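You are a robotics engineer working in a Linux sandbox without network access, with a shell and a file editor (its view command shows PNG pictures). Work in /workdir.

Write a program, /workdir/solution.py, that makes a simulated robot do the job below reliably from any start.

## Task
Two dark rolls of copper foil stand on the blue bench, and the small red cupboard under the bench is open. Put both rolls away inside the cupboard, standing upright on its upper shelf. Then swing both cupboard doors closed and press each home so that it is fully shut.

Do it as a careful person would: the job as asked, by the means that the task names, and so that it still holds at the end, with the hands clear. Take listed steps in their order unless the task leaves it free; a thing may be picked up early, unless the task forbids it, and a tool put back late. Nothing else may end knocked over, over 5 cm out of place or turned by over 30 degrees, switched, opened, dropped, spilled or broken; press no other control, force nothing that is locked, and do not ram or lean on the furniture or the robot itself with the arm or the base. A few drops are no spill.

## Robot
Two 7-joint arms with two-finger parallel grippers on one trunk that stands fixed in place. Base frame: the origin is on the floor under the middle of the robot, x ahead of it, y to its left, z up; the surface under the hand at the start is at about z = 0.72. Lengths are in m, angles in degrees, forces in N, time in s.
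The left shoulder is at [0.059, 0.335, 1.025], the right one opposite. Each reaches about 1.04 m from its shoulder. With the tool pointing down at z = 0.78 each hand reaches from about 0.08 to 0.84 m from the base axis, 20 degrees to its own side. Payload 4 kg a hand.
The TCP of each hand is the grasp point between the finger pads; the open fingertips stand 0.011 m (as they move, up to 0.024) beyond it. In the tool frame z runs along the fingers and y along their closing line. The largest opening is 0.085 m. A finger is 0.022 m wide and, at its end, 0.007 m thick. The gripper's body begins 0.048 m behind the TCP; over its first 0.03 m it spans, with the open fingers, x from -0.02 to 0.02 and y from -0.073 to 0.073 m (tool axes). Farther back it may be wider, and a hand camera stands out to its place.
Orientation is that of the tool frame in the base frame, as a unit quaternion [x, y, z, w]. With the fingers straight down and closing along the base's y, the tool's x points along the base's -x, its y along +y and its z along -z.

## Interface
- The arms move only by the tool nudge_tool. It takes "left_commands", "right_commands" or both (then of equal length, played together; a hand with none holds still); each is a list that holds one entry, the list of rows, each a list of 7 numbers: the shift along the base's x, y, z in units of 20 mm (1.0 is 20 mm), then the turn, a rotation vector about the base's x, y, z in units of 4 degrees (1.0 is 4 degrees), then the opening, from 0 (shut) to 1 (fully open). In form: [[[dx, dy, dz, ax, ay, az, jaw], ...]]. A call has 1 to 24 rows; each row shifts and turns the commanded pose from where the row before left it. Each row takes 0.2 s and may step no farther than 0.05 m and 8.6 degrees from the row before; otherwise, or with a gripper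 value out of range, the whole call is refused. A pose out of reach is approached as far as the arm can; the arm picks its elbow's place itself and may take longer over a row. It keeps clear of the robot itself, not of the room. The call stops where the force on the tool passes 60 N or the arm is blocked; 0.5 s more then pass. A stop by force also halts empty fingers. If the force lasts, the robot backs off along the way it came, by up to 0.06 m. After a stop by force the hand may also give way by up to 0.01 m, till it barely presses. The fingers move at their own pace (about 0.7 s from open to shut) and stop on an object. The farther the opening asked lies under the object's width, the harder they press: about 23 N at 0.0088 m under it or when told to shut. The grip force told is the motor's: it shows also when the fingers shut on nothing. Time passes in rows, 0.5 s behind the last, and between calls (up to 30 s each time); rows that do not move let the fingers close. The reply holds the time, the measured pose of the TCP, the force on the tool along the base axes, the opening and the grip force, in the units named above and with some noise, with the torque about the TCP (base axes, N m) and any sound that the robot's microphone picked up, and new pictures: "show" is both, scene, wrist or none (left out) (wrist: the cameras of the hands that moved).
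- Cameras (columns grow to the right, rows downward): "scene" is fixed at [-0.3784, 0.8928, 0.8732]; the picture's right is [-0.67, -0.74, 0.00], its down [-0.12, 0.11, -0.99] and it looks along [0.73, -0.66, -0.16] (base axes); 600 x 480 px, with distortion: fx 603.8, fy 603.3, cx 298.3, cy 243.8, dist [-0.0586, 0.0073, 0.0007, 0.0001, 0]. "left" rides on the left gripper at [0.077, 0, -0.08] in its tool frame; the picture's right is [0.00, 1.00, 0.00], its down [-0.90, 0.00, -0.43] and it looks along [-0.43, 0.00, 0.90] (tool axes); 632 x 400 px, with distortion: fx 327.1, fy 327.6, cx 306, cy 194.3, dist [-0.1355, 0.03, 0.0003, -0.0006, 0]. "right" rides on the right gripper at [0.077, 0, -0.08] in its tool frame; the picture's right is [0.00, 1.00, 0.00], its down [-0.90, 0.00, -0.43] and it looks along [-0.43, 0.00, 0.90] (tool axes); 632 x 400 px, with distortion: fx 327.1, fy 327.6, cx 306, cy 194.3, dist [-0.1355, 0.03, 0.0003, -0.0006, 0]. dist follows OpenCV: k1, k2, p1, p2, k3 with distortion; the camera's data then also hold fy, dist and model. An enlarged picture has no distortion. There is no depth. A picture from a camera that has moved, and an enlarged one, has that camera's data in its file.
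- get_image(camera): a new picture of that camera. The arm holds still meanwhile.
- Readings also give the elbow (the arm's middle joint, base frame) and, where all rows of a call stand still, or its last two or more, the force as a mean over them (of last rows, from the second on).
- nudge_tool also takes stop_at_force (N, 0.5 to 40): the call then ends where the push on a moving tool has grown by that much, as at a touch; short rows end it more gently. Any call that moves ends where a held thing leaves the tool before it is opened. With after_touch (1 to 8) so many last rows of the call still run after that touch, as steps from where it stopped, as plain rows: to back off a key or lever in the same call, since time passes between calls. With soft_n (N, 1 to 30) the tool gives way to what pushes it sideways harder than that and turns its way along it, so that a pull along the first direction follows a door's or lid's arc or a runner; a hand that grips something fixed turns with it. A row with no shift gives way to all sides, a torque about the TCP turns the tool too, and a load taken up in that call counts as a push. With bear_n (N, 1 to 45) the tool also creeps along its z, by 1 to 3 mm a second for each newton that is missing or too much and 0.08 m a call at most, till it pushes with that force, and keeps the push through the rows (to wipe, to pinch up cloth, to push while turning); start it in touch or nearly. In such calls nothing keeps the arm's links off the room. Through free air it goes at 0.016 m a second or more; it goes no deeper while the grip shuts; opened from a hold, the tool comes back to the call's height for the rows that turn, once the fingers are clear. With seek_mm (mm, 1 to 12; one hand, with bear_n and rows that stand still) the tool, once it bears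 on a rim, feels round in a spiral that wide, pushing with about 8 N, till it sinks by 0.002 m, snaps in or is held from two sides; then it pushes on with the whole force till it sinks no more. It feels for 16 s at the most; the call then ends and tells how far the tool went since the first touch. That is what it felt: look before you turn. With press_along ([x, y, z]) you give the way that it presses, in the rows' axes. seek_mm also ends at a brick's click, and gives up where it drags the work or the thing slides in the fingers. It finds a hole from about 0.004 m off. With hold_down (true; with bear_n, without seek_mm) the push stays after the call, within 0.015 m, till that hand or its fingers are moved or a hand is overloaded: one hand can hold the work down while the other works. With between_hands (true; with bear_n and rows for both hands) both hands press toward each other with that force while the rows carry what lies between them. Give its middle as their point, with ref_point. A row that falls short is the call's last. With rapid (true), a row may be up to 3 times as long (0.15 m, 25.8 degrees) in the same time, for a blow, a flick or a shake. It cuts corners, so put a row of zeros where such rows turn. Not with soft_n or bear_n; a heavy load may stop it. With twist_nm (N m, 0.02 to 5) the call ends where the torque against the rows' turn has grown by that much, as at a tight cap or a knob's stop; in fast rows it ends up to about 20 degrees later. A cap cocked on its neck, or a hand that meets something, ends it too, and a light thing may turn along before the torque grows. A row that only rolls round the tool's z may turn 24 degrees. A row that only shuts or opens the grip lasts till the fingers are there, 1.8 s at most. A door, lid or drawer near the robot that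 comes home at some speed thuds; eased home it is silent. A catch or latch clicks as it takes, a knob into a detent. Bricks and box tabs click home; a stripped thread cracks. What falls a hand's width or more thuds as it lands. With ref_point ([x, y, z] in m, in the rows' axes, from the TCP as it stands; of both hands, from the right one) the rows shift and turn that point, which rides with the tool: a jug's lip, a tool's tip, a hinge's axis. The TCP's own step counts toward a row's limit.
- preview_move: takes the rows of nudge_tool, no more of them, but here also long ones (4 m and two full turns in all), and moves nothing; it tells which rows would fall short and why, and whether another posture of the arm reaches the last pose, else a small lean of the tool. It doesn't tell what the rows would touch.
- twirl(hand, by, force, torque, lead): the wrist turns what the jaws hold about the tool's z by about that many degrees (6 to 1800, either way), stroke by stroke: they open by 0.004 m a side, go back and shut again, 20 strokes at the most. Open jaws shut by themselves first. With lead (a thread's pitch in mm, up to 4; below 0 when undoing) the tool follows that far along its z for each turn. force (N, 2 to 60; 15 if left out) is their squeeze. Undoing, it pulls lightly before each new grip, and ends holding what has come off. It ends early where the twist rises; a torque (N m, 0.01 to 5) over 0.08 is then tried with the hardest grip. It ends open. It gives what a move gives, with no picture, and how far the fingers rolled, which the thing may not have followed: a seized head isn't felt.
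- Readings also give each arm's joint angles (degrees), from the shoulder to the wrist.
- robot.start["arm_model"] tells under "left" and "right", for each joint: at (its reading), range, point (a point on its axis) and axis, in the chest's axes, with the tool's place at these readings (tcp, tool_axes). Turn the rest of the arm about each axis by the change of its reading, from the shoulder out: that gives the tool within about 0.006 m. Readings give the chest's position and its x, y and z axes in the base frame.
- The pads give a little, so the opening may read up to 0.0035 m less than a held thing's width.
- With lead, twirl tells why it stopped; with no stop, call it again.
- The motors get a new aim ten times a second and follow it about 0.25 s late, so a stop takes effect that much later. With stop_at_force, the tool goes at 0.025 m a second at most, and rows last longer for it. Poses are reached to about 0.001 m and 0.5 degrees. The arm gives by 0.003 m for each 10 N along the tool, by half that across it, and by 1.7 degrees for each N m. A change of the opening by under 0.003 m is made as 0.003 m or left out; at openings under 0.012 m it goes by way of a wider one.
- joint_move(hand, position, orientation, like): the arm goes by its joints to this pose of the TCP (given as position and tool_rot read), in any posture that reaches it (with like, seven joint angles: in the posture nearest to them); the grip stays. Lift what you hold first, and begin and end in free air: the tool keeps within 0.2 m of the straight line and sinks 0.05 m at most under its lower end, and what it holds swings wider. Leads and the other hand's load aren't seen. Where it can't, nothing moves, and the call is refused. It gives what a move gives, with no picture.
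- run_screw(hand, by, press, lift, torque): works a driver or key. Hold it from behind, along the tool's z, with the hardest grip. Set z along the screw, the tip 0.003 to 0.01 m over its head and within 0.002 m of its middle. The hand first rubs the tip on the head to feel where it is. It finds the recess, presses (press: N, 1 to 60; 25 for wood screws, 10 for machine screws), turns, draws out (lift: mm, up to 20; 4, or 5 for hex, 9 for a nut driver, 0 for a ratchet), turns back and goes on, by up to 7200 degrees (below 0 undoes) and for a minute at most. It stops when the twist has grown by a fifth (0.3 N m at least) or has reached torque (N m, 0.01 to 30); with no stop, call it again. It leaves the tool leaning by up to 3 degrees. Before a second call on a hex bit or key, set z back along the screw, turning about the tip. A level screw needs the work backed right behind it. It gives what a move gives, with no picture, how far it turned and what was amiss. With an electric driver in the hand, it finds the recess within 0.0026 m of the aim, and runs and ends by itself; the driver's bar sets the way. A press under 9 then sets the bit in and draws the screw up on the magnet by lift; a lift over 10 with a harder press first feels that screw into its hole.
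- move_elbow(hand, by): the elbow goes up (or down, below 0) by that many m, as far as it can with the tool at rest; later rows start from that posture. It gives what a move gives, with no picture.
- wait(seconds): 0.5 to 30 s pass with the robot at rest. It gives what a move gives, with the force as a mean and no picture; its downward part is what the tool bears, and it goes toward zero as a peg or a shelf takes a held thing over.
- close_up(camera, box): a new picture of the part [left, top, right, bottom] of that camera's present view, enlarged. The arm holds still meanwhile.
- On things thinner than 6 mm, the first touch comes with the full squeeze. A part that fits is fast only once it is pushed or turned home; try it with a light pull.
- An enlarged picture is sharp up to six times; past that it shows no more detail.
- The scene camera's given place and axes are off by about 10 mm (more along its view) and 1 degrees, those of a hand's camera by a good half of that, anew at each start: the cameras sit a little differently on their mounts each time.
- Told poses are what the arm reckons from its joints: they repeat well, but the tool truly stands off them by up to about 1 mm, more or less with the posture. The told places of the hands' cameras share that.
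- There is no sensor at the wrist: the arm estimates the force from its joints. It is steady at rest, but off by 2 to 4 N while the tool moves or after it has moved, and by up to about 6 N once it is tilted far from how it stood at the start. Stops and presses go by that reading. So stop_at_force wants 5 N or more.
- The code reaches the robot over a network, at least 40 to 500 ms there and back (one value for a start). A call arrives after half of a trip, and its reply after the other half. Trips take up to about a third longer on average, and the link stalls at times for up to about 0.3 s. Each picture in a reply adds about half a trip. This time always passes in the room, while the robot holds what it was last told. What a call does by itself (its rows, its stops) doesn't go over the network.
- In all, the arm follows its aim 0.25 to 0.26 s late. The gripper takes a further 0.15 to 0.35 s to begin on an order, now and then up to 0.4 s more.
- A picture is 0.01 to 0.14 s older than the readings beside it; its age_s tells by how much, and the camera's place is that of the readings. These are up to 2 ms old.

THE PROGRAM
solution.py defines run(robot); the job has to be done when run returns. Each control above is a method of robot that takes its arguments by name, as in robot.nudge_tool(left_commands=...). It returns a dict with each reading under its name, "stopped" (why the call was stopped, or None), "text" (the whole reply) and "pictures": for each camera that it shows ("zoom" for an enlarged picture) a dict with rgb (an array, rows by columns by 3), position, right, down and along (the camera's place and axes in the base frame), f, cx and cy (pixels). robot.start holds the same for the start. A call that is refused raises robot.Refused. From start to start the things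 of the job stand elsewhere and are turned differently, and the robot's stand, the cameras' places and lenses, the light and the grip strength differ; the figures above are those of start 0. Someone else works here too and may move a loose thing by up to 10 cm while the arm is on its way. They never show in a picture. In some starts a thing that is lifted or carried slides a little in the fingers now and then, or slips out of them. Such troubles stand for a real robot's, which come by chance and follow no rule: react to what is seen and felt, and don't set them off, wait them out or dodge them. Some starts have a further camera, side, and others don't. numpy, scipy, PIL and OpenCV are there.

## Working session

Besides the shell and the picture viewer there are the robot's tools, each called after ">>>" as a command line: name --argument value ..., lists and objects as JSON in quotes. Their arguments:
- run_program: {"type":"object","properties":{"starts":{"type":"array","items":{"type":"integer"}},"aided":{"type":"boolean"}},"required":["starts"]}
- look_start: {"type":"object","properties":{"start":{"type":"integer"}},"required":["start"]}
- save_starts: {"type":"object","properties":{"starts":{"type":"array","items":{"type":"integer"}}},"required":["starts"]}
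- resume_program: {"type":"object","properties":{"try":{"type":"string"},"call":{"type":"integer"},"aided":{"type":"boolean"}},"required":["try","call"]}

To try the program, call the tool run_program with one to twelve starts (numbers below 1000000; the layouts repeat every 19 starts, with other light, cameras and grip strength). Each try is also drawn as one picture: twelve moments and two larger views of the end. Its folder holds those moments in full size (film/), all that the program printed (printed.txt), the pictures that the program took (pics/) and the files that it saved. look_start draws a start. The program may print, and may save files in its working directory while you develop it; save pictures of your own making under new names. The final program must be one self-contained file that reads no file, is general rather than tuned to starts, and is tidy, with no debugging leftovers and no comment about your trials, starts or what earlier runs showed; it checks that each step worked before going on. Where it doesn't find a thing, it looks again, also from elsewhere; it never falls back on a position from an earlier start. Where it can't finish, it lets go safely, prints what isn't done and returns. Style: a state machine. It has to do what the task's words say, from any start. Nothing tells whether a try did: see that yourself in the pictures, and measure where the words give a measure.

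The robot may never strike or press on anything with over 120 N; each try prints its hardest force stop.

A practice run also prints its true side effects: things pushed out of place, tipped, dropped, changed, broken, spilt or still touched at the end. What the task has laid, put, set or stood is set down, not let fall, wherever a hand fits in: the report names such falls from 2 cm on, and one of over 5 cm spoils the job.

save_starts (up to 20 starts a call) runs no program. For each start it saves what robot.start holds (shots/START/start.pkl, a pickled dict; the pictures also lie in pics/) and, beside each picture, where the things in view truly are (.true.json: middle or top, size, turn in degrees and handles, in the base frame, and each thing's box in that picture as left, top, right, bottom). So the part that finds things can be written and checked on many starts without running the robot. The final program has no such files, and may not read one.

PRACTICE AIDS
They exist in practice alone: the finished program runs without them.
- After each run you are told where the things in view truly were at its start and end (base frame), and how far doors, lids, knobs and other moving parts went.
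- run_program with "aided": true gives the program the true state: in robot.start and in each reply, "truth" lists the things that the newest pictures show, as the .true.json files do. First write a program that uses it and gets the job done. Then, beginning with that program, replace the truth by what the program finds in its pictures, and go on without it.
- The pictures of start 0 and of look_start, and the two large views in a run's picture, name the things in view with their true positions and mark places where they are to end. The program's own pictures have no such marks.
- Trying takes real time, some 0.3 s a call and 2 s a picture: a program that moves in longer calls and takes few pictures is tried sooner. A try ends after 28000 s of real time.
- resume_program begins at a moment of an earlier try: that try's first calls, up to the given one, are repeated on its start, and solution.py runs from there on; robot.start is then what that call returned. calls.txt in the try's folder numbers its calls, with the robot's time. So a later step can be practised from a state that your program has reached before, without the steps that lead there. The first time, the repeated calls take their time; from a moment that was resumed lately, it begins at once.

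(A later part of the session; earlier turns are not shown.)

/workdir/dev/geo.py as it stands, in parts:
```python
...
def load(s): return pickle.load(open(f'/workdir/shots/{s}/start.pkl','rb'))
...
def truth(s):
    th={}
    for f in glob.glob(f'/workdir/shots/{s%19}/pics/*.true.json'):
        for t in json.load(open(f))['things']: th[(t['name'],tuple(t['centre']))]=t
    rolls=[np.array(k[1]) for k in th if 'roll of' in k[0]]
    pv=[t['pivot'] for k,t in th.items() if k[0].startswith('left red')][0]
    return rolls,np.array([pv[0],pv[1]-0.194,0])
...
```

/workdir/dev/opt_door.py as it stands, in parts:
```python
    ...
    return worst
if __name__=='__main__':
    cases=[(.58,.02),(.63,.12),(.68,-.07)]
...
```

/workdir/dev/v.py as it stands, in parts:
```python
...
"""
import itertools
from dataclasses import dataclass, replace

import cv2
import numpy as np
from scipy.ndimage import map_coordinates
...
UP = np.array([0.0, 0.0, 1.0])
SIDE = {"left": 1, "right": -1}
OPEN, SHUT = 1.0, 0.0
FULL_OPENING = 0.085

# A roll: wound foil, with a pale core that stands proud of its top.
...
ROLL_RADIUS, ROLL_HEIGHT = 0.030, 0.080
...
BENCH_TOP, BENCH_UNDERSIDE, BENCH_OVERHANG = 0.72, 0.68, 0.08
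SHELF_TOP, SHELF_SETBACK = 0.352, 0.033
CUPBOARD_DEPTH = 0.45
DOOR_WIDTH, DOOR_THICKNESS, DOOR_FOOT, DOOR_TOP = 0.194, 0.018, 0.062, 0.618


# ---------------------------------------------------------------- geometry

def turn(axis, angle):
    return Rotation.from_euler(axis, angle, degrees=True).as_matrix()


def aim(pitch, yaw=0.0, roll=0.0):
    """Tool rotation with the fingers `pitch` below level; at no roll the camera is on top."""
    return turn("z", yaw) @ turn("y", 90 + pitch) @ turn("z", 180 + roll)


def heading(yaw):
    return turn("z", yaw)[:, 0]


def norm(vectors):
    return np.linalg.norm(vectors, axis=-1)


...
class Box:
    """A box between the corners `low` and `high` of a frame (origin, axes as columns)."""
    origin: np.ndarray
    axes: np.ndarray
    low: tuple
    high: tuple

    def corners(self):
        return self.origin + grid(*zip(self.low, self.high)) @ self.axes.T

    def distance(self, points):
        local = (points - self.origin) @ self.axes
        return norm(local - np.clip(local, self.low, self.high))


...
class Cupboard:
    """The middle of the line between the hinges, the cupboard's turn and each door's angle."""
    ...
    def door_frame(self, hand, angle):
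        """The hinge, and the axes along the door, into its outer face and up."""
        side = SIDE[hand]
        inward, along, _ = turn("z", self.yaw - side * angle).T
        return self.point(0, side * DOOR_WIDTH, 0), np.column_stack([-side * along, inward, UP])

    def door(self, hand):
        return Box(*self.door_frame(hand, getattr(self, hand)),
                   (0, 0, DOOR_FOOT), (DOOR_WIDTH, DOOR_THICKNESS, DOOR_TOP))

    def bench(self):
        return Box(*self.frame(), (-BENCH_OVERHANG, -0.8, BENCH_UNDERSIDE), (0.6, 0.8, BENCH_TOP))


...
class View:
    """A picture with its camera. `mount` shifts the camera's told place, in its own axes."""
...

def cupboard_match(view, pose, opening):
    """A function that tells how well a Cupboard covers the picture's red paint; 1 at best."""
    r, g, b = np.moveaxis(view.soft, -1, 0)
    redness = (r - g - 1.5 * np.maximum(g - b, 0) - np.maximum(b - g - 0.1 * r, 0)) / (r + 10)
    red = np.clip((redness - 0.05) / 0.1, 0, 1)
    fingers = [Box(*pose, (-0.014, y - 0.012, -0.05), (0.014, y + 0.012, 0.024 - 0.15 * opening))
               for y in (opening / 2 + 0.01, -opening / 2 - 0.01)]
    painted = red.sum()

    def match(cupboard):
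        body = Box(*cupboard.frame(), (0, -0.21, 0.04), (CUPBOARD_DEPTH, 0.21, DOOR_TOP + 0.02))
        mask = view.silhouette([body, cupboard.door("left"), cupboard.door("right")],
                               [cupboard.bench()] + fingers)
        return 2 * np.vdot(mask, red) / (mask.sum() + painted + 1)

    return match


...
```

```bash
cd /workdir/dev; python3 - <<'E'
s=open('p0_head.py').read()
s=s.replace("import itertools\nfrom dataclasses import dataclass, replace\n","import itertools\nfrom collections import Counter\nfrom dataclasses import dataclass, replace\nfrom enum import Enum, auto\n")
s=s.replace("FULL_OPENING = 0.085\n","")
s=s.replace("""0.062, 0.618
""","""0.062, 0.618

# A roll is gripped from the side, at its middle, and carried low over what lies beneath.
GRIP_PITCH, GRIP_HEIGHT, GRIP_SETBACK = 30.0, 0.045, 0.003
BENCH_LIFT, SHELF_LIFT = 0.015, 0.035
SLOT_DEPTH, SLOT_OFFSET = 0.10, 0.07
CLEARANCE, LEAST_CLEARANCE = 0.018, 0.004
TOUCH_FORCE, GUARD_FORCE, PRESS_FORCE = 7, 12, 15
""")
s=s.replace('''    high: tuple

''','''    high: tuple
    padding: float = 0.0

''').replace("return norm(local - np.clip(local, self.low, self.high))","return norm(local - np.clip(local, self.low, self.high)) - self.padding")
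open('p0_head.py','w').write(s)
s=open('p1_view.py').read()
s=s.replace("def cupboard_match(view, pose, opening):","def cupboard_match(view, pose):")
s=s.replace("""    fingers = [Box(*pose, (-0.014, y - 0.012, -0.05), (0.014, y + 0.012, 0.024 - 0.15 * opening))
               for y in (opening / 2 + 0.01, -opening / 2 - 0.01)]
""","""    shut_fingers = Box(*pose, (-0.012, -0.012, -0.04), (0.012, 0.012, 0.024))
""").replace("[cupboard.bench()] + fingers)","[cupboard.bench(), shut_fingers])")
open('p1_view.py','w').write(s)
E
cat > p3_arm.py <<'E'
# ------------------------------------------------------------------ moving

class Trouble(Exception):
    """A step did not work and cannot be made good."""


def difference(pose, target):
    """The shift and the rotation vector that lead from one pose to another."""
    return target[0] - pose[0], Rotation.from_matrix(target[1] @ pose[1].T).as_rotvec(degrees=True)


def between(poses, step):
    """Poses on straight lines through the given ones, at most `step` and 7 degrees apart."""
    dense = poses[:1]
    for pose, target in zip(poses, poses[1:]):
        shift, twist = difference(pose, target)
        count = 1 + int(max(norm(shift) / step, norm(twist) / 7))
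        for share in np.arange(1, count + 1) / count:
            turned = Rotation.from_rotvec(share * twist, degrees=True).as_matrix()
            dense.append((pose[0] + share * shift, turned @ pose[1]))
    return dense


class Chain:
    """One arm's kinematics, and its shape as a set of balls."""

    # x, y, z in tool axes and radius: open fingers, knuckles, body, wrist and camera.
    HAND = np.array(
        [(0, side * y, z, radius) for side in (1, -1) for y, z, radius in
         ((0.046, 0, 0.013), (0.046, -0.014, 0.013), (0.055, -0.04, 0.02), (0.053, -0.065, 0.022))]
        + [(0, 0, 0, 0.02), (0, 0, -0.075, 0.03), (-0.035, 0, -0.11, 0.025)]
        + [(0, 0, z, 0.042) for z in (-0.1, -0.14, -0.18, -0.22, -0.26)] + [(0, 0, -0.31, 0.052)]
        + [(0.085, 0, -0.097, 0.022)] + [(0.062, y, -0.15, 0.024) for y in (-0.03, 0, 0.03)])
    RADII = np.r_[HAND[:, 3], np.full(7, 0.045), 0.065]

    def __init__(self, start, hand):
        model, chest = start["arm_model"][hand], np.array(start["chest position"])
        self.side = SIDE[hand]
        self.rest = np.array(model["at"])
        self.low, self.high = np.array(model["range"]).T
        self.points = chest + model["point"]
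        self.axes = model["axis"] / norm(model["axis"])[:, None]
        self.tool = chest + model["tcp"], np.array(model["tool_axes"]).T

    def forward(self, joints):
        """The tool's pose, and a point and the direction of each joint's axis."""
        turns = Rotation.from_rotvec(self.axes * (joints - self.rest)[:, None], degrees=True)
        rotation, shift, points, axes = np.eye(3), np.zeros(3), [], []
        for point, axis, turned in zip(self.points, self.axes, turns.as_matrix()):
            points.append(rotation @ point + shift)
            axes.append(rotation @ axis)
            rotation = rotation @ turned
            shift = points[-1] - rotation @ point
        pose = rotation @ self.tool[0] + shift, rotation @ self.tool[1]
        return pose, np.array(points), np.array(axes)

    def solve(self, target, joints):
        """The nearest joints that reach a pose, and by how much they miss it."""
        for _ in range(40):
            pose, points, axes = self.forward(joints)
            shift, twist = difference(pose, target)
            error = np.r_[shift, 0.3 * np.radians(twist)]
            if norm(error) < 2e-4:
                break
            jacobian = np.vstack([np.cross(axes, pose[0] - points).T, 0.3 * axes.T])
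            change = jacobian.T @ np.linalg.solve(jacobian @ jacobian.T + 1e-4 * np.eye(6), error)
            change *= min(1, 0.2 / np.abs(change).max())
            joints = np.clip(joints + np.degrees(change), self.low, self.high)
        return joints, norm(error)

    def posture(self, pose):
        """The joints that reach a pose with the elbow up and the wrist little twisted."""
        upper, fore, hand = norm(np.diff(np.vstack([self.points[1::2], self.tool[0]]), axis=0))
        x, y, z = wrist = pose[0] - hand * pose[1][:, 2] - self.points[1]
        bend = np.arccos(np.clip((wrist @ wrist - upper**2 - fore**2) / (2 * upper * fore), -1, 0.99))
        rise = np.arctan2(fore * np.sin(bend), upper + fore * np.cos(bend))
        joints = np.degrees([-self.side * np.arctan2(y, x), np.arctan2(np.hypot(x, y), z) - rise,
                             0, bend, 0, 0, 0])
        straight = self.forward(joints)[0][1]
        a, b, c = Rotation.from_matrix(straight.T @ pose[1]).as_euler("ZYZ", degrees=True)
        bent_up = np.array([self.side * a, -b, self.side * c])
        bent_down = (bent_up * (1, -1, 1) + (0, 180, 0)) % 360 - 180
        joints[4:] = min(bent_up, bent_down, key=lambda angles: max(np.abs(angles).max(), 135))
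        return self.solve(pose, joints)[0]

    def margin(self, poses, obstacles):
        """The least room to obstacles and to the joints' ends on a way through the poses."""
        joints, margin, balls = self.posture(poses[0]), np.inf, []
        for pose in between(poses, 0.03):
            joints, miss = self.solve(pose, joints)
            if miss > 0.001:
                return -np.inf
            margin = min(margin, 0.004 * np.minimum(joints - self.low, self.high - joints).min())
            points = self.forward(joints)[1]
            balls.append(np.vstack([pose[0] + self.HAND[:, :3] @ pose[1].T,
                                    np.linspace(points[5], points[3], 8)]))
        return min([margin] + [(box.distance(np.array(balls)) - self.RADII).min()
                               for box in obstacles])


class Arm:
    """One arm's controls and readings."""

    def __init__(self, robot, hand):
        self.robot, self.hand, self.side = robot, hand, SIDE[hand]
        self.chain = Chain(robot.start, hand)
        self.reply = robot.start
        self.jaw = OPEN
        self.mount = np.zeros(3)
        self.ready = np.array([0.57, 0.22 * self.side, 1.12]), aim(46)
        self.parked = np.array([0.46, 0.58 * self.side, 1.05]), aim(35, 30 * self.side)

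    def reading(self, name):
        return np.array(self.reply[f"{self.hand}_{name}"])

    def pose(self):
        return self.reading("position"), Rotation.from_quat(self.reading("tool_rot")).as_matrix()

    def is_at(self, pose):
        shift, twist = difference(self.pose(), pose)
        return norm(shift) < 0.008 and norm(twist) < 4

    def holds_roll(self):
        return self.jaw == SHUT and self.reading("grip_width") > ROLL_RADIUS

    def nudge(self, rows, **options):
        self.reply = self.robot.nudge_tool(**{f"{self.hand}_commands": [rows]}, **options)
        return self.reply["stopped"]

    def follow(self, poses, step=0.03, **options):
        """Go through the poses on straight lines. Returns why that was stopped, or None."""
        dense = between([self.pose()] + poses, step)
        rows = [np.r_[shift / 0.02, twist / 4, self.jaw].tolist()
                for shift, twist in map(difference, dense, dense[1:])]
        for first in range(0, len(rows), 24):
            stopped = self.nudge(rows[first:first + 24], **options)
            if stopped:
                return stopped
        return None

    def move(self, poses, step=0.03):
        """Go through poses in free air, and insist on arriving."""
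        stopped = self.follow(poses, step)
        if not stopped and not self.is_at(poses[-1]):
            stopped = self.follow(poses[-1:], step / 2)
        if not self.is_at(poses[-1]):
            raise Trouble(f"the {self.hand} hand did not arrive ({stopped or 'out of reach'})")

    def goto(self, pose):
        """Go to a pose high above the bench, and take up the usual posture there."""
        posture = self.chain.posture(pose)
        if self.is_at(pose) and np.abs(posture - self.reading("joint angles")).max() < 8:
            return
        try:
            self.reply = self.robot.joint_move(
                hand=self.hand, position=pose[0].tolist(), like=posture.tolist(),
                orientation=Rotation.from_matrix(pose[1]).as_quat().tolist())
        except self.robot.Refused:
            self.follow([pose])
        if not self.is_at(pose):
            raise Trouble(f"the {self.hand} hand did not arrive ({self.reply['stopped']})")

    def grip(self, jaw):
        self.jaw = jaw
        self.nudge([[0, 0, 0, 0, 0, 0, jaw]] * 2)
        if jaw == OPEN and self.reading("grip_width") < 0.08:
            self.nudge([[0, 0, 0, 0, 0, 0, jaw]] * 5)
            if self.reading("grip_width") < 0.08:
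                raise Trouble(f"the {self.hand} hand did not open")

    def shot(self):
        picture = self.robot.get_image(camera=self.hand)["pictures"][self.hand]
        return picture, self.pose(), float(self.reading("grip_width"))

    def look(self):
        return View(self.shot()[0], self.mount)


# ---------------------------------------------------------------- planning

def obstacles(cupboard, rolls):
    """What an arm has to keep clear of: the robot's trunk, the furniture and these rolls."""
    base, frame, wall = (np.zeros(3), np.eye(3)), cupboard.frame(), DOOR_WIDTH + 0.02
    return [Box(*base, (-0.085, -0.45, 0.68), (0.18, 0.45, 0.74)),
            Box(*base, (-0.1, -0.06, 0), (0.06, 0.06, 1.5)),
            cupboard.bench(), cupboard.door("left"), cupboard.door("right"),
            Box(*frame, (0, -wall, DOOR_TOP), (CUPBOARD_DEPTH, wall, BENCH_UNDERSIDE)),
            Box(*frame, (SHELF_SETBACK, -wall, 0), (CUPBOARD_DEPTH, wall, SHELF_TOP)),
            Box(*frame, (0, DOOR_WIDTH, 0), (CUPBOARD_DEPTH, wall, DOOR_TOP)),
            Box(*frame, (0, -wall, 0), (CUPBOARD_DEPTH, -DOOR_WIDTH, DOOR_TOP))
            ] + [Box(place, np.eye(3), (0, 0, 0), (0, 0, 0.06), ROLL_RADIUS + 0.008)
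                 for place in rolls]


@dataclass
class Route:
    """One hand's way with one roll. `lane` and `slot` lie left of the cupboard's middle."""
    arm: Arm
    cupboard: Cupboard
    place: np.ndarray
    pick_yaw: float
    lane: float
    slot: float
    stow_yaw: float

    def grasp(self, back=0.0, up=0.0, dip=0.0):
        position = self.place + (GRIP_HEIGHT + up) * UP - (GRIP_SETBACK + back) * heading(self.pick_yaw)
        return position, aim(GRIP_PITCH + dip, self.pick_yaw)

    def approach(self):
        """Two poses to look at the roll from, the second just above it."""
        return [self.grasp(0.05, 0.18, 12), self.grasp(0.045, 0.085, 4)]

    def passage(self):
        """From the bench's edge, down between the doors, to just above the slot.

        The fingers dip on the way, which keeps the wrist off the robot's trunk.
        """
        high, low = BENCH_TOP + GRIP_HEIGHT + BENCH_LIFT, SHELF_TOP + GRIP_HEIGHT + SHELF_LIFT
        edge, mouth = -BENCH_OVERHANG, self.slot - 0.11 * np.tan(np.radians(self.stow_yaw))
        stations = [(edge + 0.045, self.lane, high, 0),
                    (edge - 0.055, self.lane, high + 0.005, 15),
                    (edge - 0.075, self.lane, BENCH_TOP - 0.005, 25),
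                    (edge - 0.070, (self.lane + mouth) / 2, low + 0.125, 25),
                    (edge - 0.030, mouth, low + 0.045, 16),
                    (-0.010, mouth, low, 1),
                    (SLOT_DEPTH - GRIP_SETBACK, self.slot, low, 0)]
        yaw = self.cupboard.yaw + self.stow_yaw
        return [(self.cupboard.point(depth, across, height), aim(GRIP_PITCH + dip, yaw))
                for depth, across, height, dip in stations]

    def way_out(self):
        """From the slot back up, to well above the bench's edge."""
        way = self.passage()[:1:-1]
        return way + [(way[-1][0] + 0.25 * UP + 0.03 * heading(self.cupboard.yaw), way[-1][1])]

    def margin(self, other_rolls):
        poses = [self.arm.ready, *self.approach(), self.grasp(), *self.passage(), *self.way_out()]
        return self.arm.chain.margin(poses, obstacles(self.cupboard, other_rolls))


def routes(arm, cupboard, place, slot):
    """The ways by which an arm might take a roll to a slot, the most natural first."""
    side = arm.side
    bearing = 0.7 * np.degrees(np.arctan2(place[1] - 0.2 * side, place[0]))
    entries = ((-5, -0.02), (-15, 0.03), (5, -0.05)) if slot * side > 0 else ((-20, 0), (-30, 0))
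    for swing, (stow_yaw, lane) in itertools.product((0, 12, -12, 25, -25, 40, -40), entries):
        yield Route(arm, cupboard, place, bearing + side * swing, side * lane, slot, side * stow_yaw)


def choose_route(arms, cupboard, waiting, stowed):
    """The first route with room to spare, or else the roomiest."""
    brink = cupboard.point(-BENCH_OVERHANG, 0, BENCH_TOP)
    slots = [slot for slot in (SLOT_OFFSET, -SLOT_OFFSET) if all(
        norm(place - cupboard.point(SLOT_DEPTH, slot, SHELF_TOP)) > 0.08 for place in stowed)]
    middle = np.mean(waiting, axis=0)[1]

    def reluctance(choice):
        arm, place, slot = choice
        return arm.side * slot < 0, arm.side * (place[1] - middle) < 0, norm(place - brink)

    best, most = None, LEAST_CLEARANCE
    for arm, place, slot in sorted(itertools.product(arms, waiting, slots), key=reluctance):
        others = [other for other in waiting if other is not place] + stowed
        for route in routes(arm, cupboard, place, slot):
            margin = route.margin(others)
            if margin >= CLEARANCE:
                return route
            if margin > most:
                best, most = route, margin
    if best is None:
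        raise Trouble("there is no free way from a roll to the shelf")
    return best


def door_pose(cupboard, hand, angle, gap=0.0):
    """The shut fingertips `gap` off the outer face of a door at this angle, above its handle."""
    side, share = SIDE[hand], angle / 100
    rotation = aim(22 + 8 * share, cupboard.yaw - side * (32 + 38 * share), 90 * side)
    hinge, axes = cupboard.door_frame(hand, angle)
    tips = hinge + axes @ (DOOR_WIDTH - 0.039, -0.0145 - gap, DOOR_TOP - 0.073 + 0.025 * share)
    return tips - 0.013 * rotation[:, 2], rotation


def above_door(cupboard, hand, pose):
    """The way up from a pose at a door, past the bench's edge."""
    position = pose[0] - 0.02 * heading(cupboard.yaw)
    return [(position + 0.15 * UP, pose[1]),
            (position + 0.36 * UP, aim(50, cupboard.yaw - 70 * SIDE[hand], 90 * SIDE[hand]))]


E
cat > build.sh <<'E'
cd /workdir/dev
cat p0_head.py p1_view.py p2_roll.py p3_arm.py p4_job.py > v.py
E
touch p4_job.py; sh build.sh
cat > t_plan.py <<'E'
from v import *
import v,time,sys
from geo import load,truth
np.set_printoptions(precision=3,suppress=True,linewidth=200)
class R: pass
for s in range(19):
    r=R();r.start=load(s);arms=[Arm(r,h) for h in SIDE];tr,o=truth(s);c=Cupboard(o[0],o[1],0,100,100)
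    w=[t-[0,0,.042] for t in tr];st=[];out=[];t=time.time()
    while w:
        rt=choose_route(arms,c,w,st);w=[p for p in w if p is not rt.place]
        out.append(f'{rt.arm.hand[0]} {rt.place[:2]} y{rt.pick_yaw:.0f} l{rt.lane} s{rt.slot} y{rt.stow_yaw} m{rt.margin(w+st):.3f}');st.append(c.point(SLOT_DEPTH,rt.slot,SHELF_TOP))
    print(s,o[:2],' | '.join(out),round(time.time()-t,1))
E
python3 t_plan.py
```

```text
0 [0.58 0.02] l [0.675 0.201] y-25 l-0.02 s0.07 y-5 m0.022 | r [ 0.673 -0.243] y22 l0.02 s-0.07 y5 m0.022 1.7
1 [ 0.58 -0.03] r [ 0.699 -0.057] y33 l0.02 s-0.07 y5 m0.022 | l [0.63  0.249] y-22 l-0.02 s0.07 y-5 m0.022 1.7
2 [ 0.58 -0.03] l [ 0.594 -0.183] y-63 l-0.02 s0.07 y-5 m0.022 | r [ 0.718 -0.196] y25 l0.02 s-0.07 y5 m0.022 2.1
3 [0.63 0.02] r [ 0.632 -0.116] y30 l0.02 s-0.07 y5 m0.022 | l [0.679 0.151] y-28 l-0.02 s0.07 y-5 m0.022 1.6
4 [ 0.63 -0.03] r [0.738 0.08 ] y55 l0.02 s-0.07 y5 m0.019 | l [0.684 0.173] y-27 l-0.02 s0.07 y-5 m0.022 1.9
5 [0.63 0.02] r [ 0.684 -0.205] y25 l0.02 s-0.07 y5 m0.022 | l [0.735 0.256] y-9 l-0.05 s0.07 y5 m0.025 1.3
6 [ 0.63 -0.08] l [0.652 0.096] y-31 l-0.02 s0.07 y-5 m0.022 | r [ 0.784 -0.407] y2 l0.02 s-0.07 y5 m0.022 1.2
7 [0.63 0.02] r [0.604 0.008] y38 l0.02 s-0.07 y5 m0.022 | l [0.755 0.115] y-29 l-0.02 s0.07 y-5 m0.022 1.4
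8 [ 0.58 -0.03] r [ 0.61  -0.129] y30 l0.02 s-0.07 y5 m0.022 | l [0.688 0.174] y-27 l-0.02 s0.07 y-5 m0.022 1.6
9 [0.58 0.02] l [ 0.538 -0.044] y-57 l-0.02 s0.07 y-5 m0.022 | r [0.654 0.06 ] y55 l0.02 s-0.07 y5 m0.022 5.4
10 [ 0.63 -0.03] l [ 0.627 -0.046] y-55 l-0.02 s0.07 y-5 m0.022 | r [ 0.687 -0.307] y6 l0.02 s-0.07 y5 m0.022 1.5
11 [0.58 0.02] r [0.533 0.056] y58 l0.02 s-0.07 y5 m0.022 | l [ 0.55  -0.117] y-61 l-0.02 s0.07 y-5 m0.022 4.7
12 [0.63 0.02] r [ 0.677 -0.179] y26 l0.02 s-0.07 y5 m0.022 | r [0.594 0.296] y53 l0 s0.07 y20 m0.025 2.1
13 [0.63 0.02] r [ 0.609 -0.304] y18 l0.02 s-0.07 y5 m0.022 | r [0.583 0.264] y52 l0 s0.07 y20 m0.025 2.5
14 [ 0.58 -0.03] r [0.542 0.057] y58 l0.02 s-0.07 y5 m0.022 | l [0.651 0.094] y-31 l-0.02 s0.07 y-5 m0.022 2.0
15 [ 0.58 -0.03] r [0.608 0.028] y39 l0.05 s-0.07 y-5 m0.019 | l [0.656 0.273] y-21 l-0.02 s0.07 y-5 m0.022 2.0
16 [0.63 0.07] l [0.756 0.257] y-9 l-0.05 s0.07 y5 m0.025 | r [ 0.649 -0.253] y22 l0.02 s-0.07 y5 m0.022 1.4
17 [0.63 0.12] r [0.759 0.049] y53 l0.02 s-0.07 y5 m0.022 | l [0.676 0.386] y11 l-0.02 s0.07 y-5 m0.022 1.0
18 [0.68 0.07] r [ 0.634 -0.007] y52 l0.02 s-0.07 y5 m0.022 | l [0.814 0.049] y-19 l-0.02 s0.07 y-5 m0.022 1.4
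```

```bash
cd /workdir/dev; cat > dbg.py <<'E'
from v import *
import v,time,sys
from geo import load,truth
np.set_printoptions(precision=3,suppress=True,linewidth=200)
class R: pass
r=R();r.start=load(0);A={h:Arm(r,h) for h in SIDE}
NM='slab trunk bench dL dR top shelf wL wR r1 r2'.split()
def rep(arm,poses,obs,q=None):
    ch=arm.chain;q=ch.posture(poses[0]) if q is None else q;print('   start',q.round())
    for a,b in zip(poses,poses[1:]):
        B=[];mx=0;ms=0
        for p in between([a,b],.03)[1:]:
            q2,m=ch.solve(p,q);mx=max(mx,abs(q2-q).max());q=q2;ms=max(ms,m);pts=ch.forward(q)[1]
            B.append(np.vstack([p[0]+ch.HAND[:,:3]@p[1].T,np.linspace(pts[5],pts[3],8)]))
        d=sorted((round(float((o.distance(np.array(B))-ch.RADII).min()),3),n,int((o.distance(np.array(B))-ch.RADII).min(0).argmin())) for o,n in zip(obs,NM))
        print('  ',b[0],q.round(),'dq %.0f miss %.4f'%(mx,ms),d[:2])
def rr(rt,others=[]): rep(rt.arm,[rt.arm.ready,*rt.approach(),rt.grasp(),*rt.passage(),*rt.way_out()],obstacles(rt.cupboard,others))
if __name__=='__main__':
    c=Cupboard(.58,.02,0,100,100)
    rr(Route(A['left'],c,np.array([.675,.2,.72]),0,-.02,.07,-5))
    rr(Route(A['left'],c,np.array([.675,.2,.72]),-25,-.02,.07,-5))
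E
python3 dbg.py
```

```text
   start [ 21.   2.   0. 107.  27.  32. -38.]
   [0.622 0.2   0.945] [  26.   24.    6.  120.  127.   17. -144.] dq 35 miss 0.0002 [(0.147, 'trunk', 28), (0.205, 'bench', 8)]
   [0.627 0.2   0.85 ] [  16.   43.   -9.  128.  151.   50. -168.] dq 10 miss 0.0001 [(0.11, 'bench', 8), (0.15, 'top', 8)]
   [0.672 0.2   0.765] [  15.   61.   -8.  119.  158.   62. -172.] dq 5 miss 0.0000 [(0.025, 'bench', 8), (0.065, 'top', 8)]
   [0.545 0.    0.78 ] [  42.   60.  -18.  118.  129.   69. -166.] dq 4 miss 0.0000 [(0.027, 'bench', 8), (0.067, 'top', 8)]
   [0.445 0.    0.785] [  43.   51.  -26.  124.  113.   58. -159.] dq 4 miss 0.0000 [(0.041, 'bench', 8), (0.098, 'top', 8)]
   [0.425 0.    0.715] [  40.   57.  -27.  121.  114.   51. -157.] dq 2 miss 0.0000 [(0.051, 'bench', 8), (0.121, 'trunk', 16)]
   [0.43  0.05  0.557] [  37.   82.  -20.  117.  138.   61. -174.] dq 5 miss 0.0000 [(0.034, 'bench', 17), (0.05, 'slab', 16)]
   [0.47  0.1   0.477] [  29.   99.  -18.  109.  152.   76. -175.] dq 5 miss 0.0002 [(0.022, 'slab', 16), (0.031, 'bench', 17)]
   [0.57  0.1   0.432] [  28.  109.  -12.   86.  157.   78. -175.] dq 6 miss 0.0002 [(0.025, 'dL', 6), (0.035, 'slab', 16)]
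   [0.677 0.09  0.432] [  25.  108.   -9.   71.  158.   62. -170.] dq 4 miss 0.0000 [(0.022, 'dL', 7), (0.033, 'top', 18)]
   [0.677 0.09  0.432] [  25.  108.   -9.   71.  158.   62. -170.] dq 0 miss 0.0000 [(0.033, 'top', 18), (0.038, 'bench', 24)]
   [0.57  0.1   0.432] [  28.  109.  -12.   86.  157.   78. -175.] dq 4 miss 0.0000 [(0.022, 'dL', 7), (0.038, 'top', 18)]
   [0.47  0.1   0.477] [  28.   99.  -18.  109.  152.   77. -174.] dq 6 miss 0.0000 [(0.023, 'slab', 16), (0.029, 'dL', 6)]
   [0.43  0.05  0.557] [  31.   84.  -28.  117.  138.   67. -167.] dq 4 miss 0.0000 [(0.022, 'slab', 16), (0.031, 'bench', 17)]
   [0.425 0.    0.715] [  33.   61.  -37.  121.  114.   60. -152.] dq 5 miss 0.0000 [(0.035, 'bench', 17), (0.069, 'slab', 16)]
   [0.455 0.    0.965] [  18.   29.  -52.  109.   70.   56. -103.] dq 6 miss 0.0000 [(0.055, 'bench', 8), (0.139, 'trunk', 16)]
   start [ 21.   2.   0. 107.  27.  32. -38.]
   [0.627 0.222 0.945] [-24.  29. -35. 119.  12.  -9.  12.] dq 13 miss 0.0001 [(0.202, 'trunk', 28), (0.205, 'bench', 8)]
   [0.631 0.22  0.85 ] [-19.  47. -26. 127.  14. -41.  19.] dq 8 miss 0.0000 [(0.11, 'bench', 8), (0.15, 'top', 8)]
   [0.672 0.201 0.765] [-15.  64. -23. 118.  16. -52.  23.] dq 4 miss 0.0000 [(0.025, 'bench', 8), (0.065, 'top', 8)]
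   [0.545 0.    0.78 ] [ 28.  67. -37. 118. -48. -84.  26.] dq 8 miss 0.0000 [(0.027, 'bench', 8), (0.067, 'top', 8)]
   [0.445 0.    0.785] [ 29.  60. -48. 124. -66. -77.  30.] dq 5 miss 0.0000 [(0.041, 'bench', 8), (0.098, 'top', 8)]
   [0.425 0.    0.715] [ 26.  67. -48. 120. -65. -70.  33.] dq 2 miss 0.0000 [(0.051, 'bench', 8), (0.121, 'trunk', 16)]
   [0.43  0.05  0.557] [ 25.  88. -35. 117. -42. -74.  21.] dq 4 miss 0.0000 [(0.034, 'bench', 17), (0.05, 'slab', 16)]
   [0.47  0.1   0.477] [ 22. 101. -24. 109. -25. -81.  13.] dq 5 miss 0.0000 [(0.022, 'slab', 16), (0.031, 'bench', 17)]
   [0.57  0.1   0.432] [ 23. 111. -18.  86. -18. -81.  12.] dq 6 miss 0.0000 [(0.025, 'dL', 6), (0.035, 'slab', 16)]
   [0.677 0.09  0.432] [ 20. 109. -16.  71. -18. -64.  16.] dq 4 miss 0.0000 [(0.022, 'dL', 7), (0.033, 'top', 18)]
   [0.677 0.09  0.432] [ 20. 109. -16.  71. -18. -64.  16.] dq 0 miss 0.0000 [(0.033, 'top', 18), (0.034, 'bench', 24)]
   [0.57  0.1   0.432] [ 23. 111. -18.  86. -18. -81.  12.] dq 4 miss 0.0000 [(0.022, 'dL', 7), (0.038, 'top', 18)]
   [0.47  0.1   0.477] [ 22. 101. -24. 109. -25. -81.  13.] dq 6 miss 0.0000 [(0.023, 'slab', 16), (0.029, 'dL', 6)]
   [0.43  0.05  0.557] [ 25.  88. -35. 117. -42. -74.  21.] dq 5 miss 0.0000 [(0.022, 'slab', 16), (0.031, 'bench', 17)]
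   [0.425 0.    0.715] [ 27.  67. -47. 120. -65. -70.  32.] dq 4 miss 0.0000 [(0.035, 'bench', 17), (0.069, 'slab', 16)]
   [0.455 0.    0.965] [  11.   37.  -67.  109. -102.  -66.   73.] dq 5 miss 0.0000 [(0.055, 'bench', 8), (0.139, 'trunk', 16)]
```

```bash
cd /workdir/dev; python3 - <<'E'
s=open('p3_arm.py').read()
s=s.replace("poses = [self.arm.ready, *self.approach()","poses = [*self.approach()")
s=s.replace("[self.grasp(0.05, 0.18, 12), self.grasp(0.045, 0.085, 4)]","[self.grasp(0.07, 0.17), self.grasp(0.045, 0.085)]")
s=s.replace("def grasp(self, back=0.0, up=0.0, dip=0.0):","def grasp(self, back=0.0, up=0.0):").replace("aim(GRIP_PITCH + dip, self.pick_yaw)","aim(GRIP_PITCH, self.pick_yaw)")
s=s.replace("""        way = self.passage()[:1:-1]
        return way + [(way[-1][0] + 0.25 * UP + 0.03 * heading(self.cupboard.yaw), way[-1][1])]
""","""        (brink, level), *way = self.passage()
        return way[::-1] + [(brink + 0.15 * UP - 0.07 * heading(self.cupboard.yaw), level)]
""")
s=s.replace("""            joints, miss = self.solve(pose, joints)
            if miss > 0.001:
""","""            before, (joints, miss) = joints, self.solve(pose, joints)
            if miss > 0.001 or np.abs(joints - before).max() > 16:
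""")
open('p3_arm.py','w').write(s)
E
sed -i 's/\[rt.arm.ready,/[/' dbg.py; sh build.sh; python3 t_plan.py
```

```text
0 [0.58 0.02] l [0.675 0.201] y0 l-0.02 s0.07 y-5 m0.022 | r [ 0.673 -0.243] y-3 l0.02 s-0.07 y5 m0.022 0.2
1 [ 0.58 -0.03] r [ 0.699 -0.057] y8 l0.02 s-0.07 y5 m0.022 | l [0.63  0.249] y15 l-0.02 s0.07 y-5 m0.022 0.3
2 [ 0.58 -0.03] l [ 0.594 -0.183] y-23 l-0.02 s0.07 y-5 m0.022 | r [ 0.718 -0.196] y0 l0.02 s-0.07 y5 m0.022 0.2
3 [0.63 0.02] r [ 0.632 -0.116] y5 l0.02 s-0.07 y5 m0.022 | l [0.679 0.151] y-3 l-0.02 s0.07 y-5 m0.022 0.2
4 [ 0.63 -0.03] l [0.684 0.173] y-2 l-0.02 s0.07 y-5 m0.021 | r [0.738 0.08 ] y15 l0.02 s-0.07 y5 m0.022 0.9
5 [0.63 0.02] r [ 0.684 -0.205] y-0 l0.02 s-0.07 y5 m0.022 | l [0.735 0.256] y3 l-0.02 s0.07 y-5 m0.022 0.2
6 [ 0.63 -0.08] l [0.652 0.096] y-6 l-0.02 s0.07 y-5 m0.022 | r [ 0.784 -0.407] y-10 l0.02 s-0.07 y5 m0.022 0.2
7 [0.63 0.02] r [0.604 0.008] y13 l0.02 s-0.07 y5 m0.022 | l [0.755 0.115] y-4 l-0.02 s0.07 y-5 m0.022 0.2
8 [ 0.58 -0.03] r [ 0.61  -0.129] y5 l0.02 s-0.07 y5 m0.022 | l [0.688 0.174] y-2 l-0.02 s0.07 y-5 m0.022 0.2
9 [0.58 0.02] r [ 0.538 -0.044] y11 l0.02 s-0.07 y5 m0.019 | l [0.654 0.06 ] y-8 l-0.02 s0.07 y-5 m0.022 0.2
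10 [ 0.63 -0.03] l [ 0.627 -0.046] y-15 l-0.02 s0.07 y-5 m0.022 | r [ 0.687 -0.307] y-6 l0.02 s-0.07 y5 m0.022 0.2
11 [0.58 0.02] l [0.533 0.056] y1 l-0.02 s0.07 y-5 m0.021 | r [ 0.55  -0.117] y-6 l0.02 s-0.07 y5 m0.022 0.3
12 [0.63 0.02] r [ 0.677 -0.179] y1 l0.02 s-0.07 y5 m0.022 | l [0.594 0.296] y31 l-0.02 s0.07 y-5 m0.022 0.4
13 [0.63 0.02] l [0.583 0.264] y29 l-0.02 s0.07 y-5 m0.022 | r [ 0.609 -0.304] y-19 l0.02 s-0.07 y5 m0.020 0.4
14 [ 0.58 -0.03] r [0.542 0.057] y18 l0.02 s-0.07 y5 m0.022 | l [0.651 0.094] y-6 l-0.02 s0.07 y-5 m0.022 0.1
15 [ 0.58 -0.03] r [0.608 0.028] y14 l0.02 s-0.07 y5 m0.022 | l [0.656 0.273] y4 l-0.02 s0.07 y-5 m0.022 0.2
16 [0.63 0.07] l [0.756 0.257] y3 l-0.02 s0.07 y-5 m0.022 | r [ 0.649 -0.253] y-3 l0.02 s-0.07 y5 m0.022 0.2
17 [0.63 0.12] r [0.759 0.049] y13 l0.02 s-0.07 y5 m0.022 | l [0.676 0.386] y11 l-0.02 s0.07 y-5 m0.022 0.2
18 [0.68 0.07] r [ 0.634 -0.007] y12 l0.02 s-0.07 y5 m0.022 | l [0.814 0.049] y-7 l-0.02 s0.07 y-5 m0.022 0.1
```

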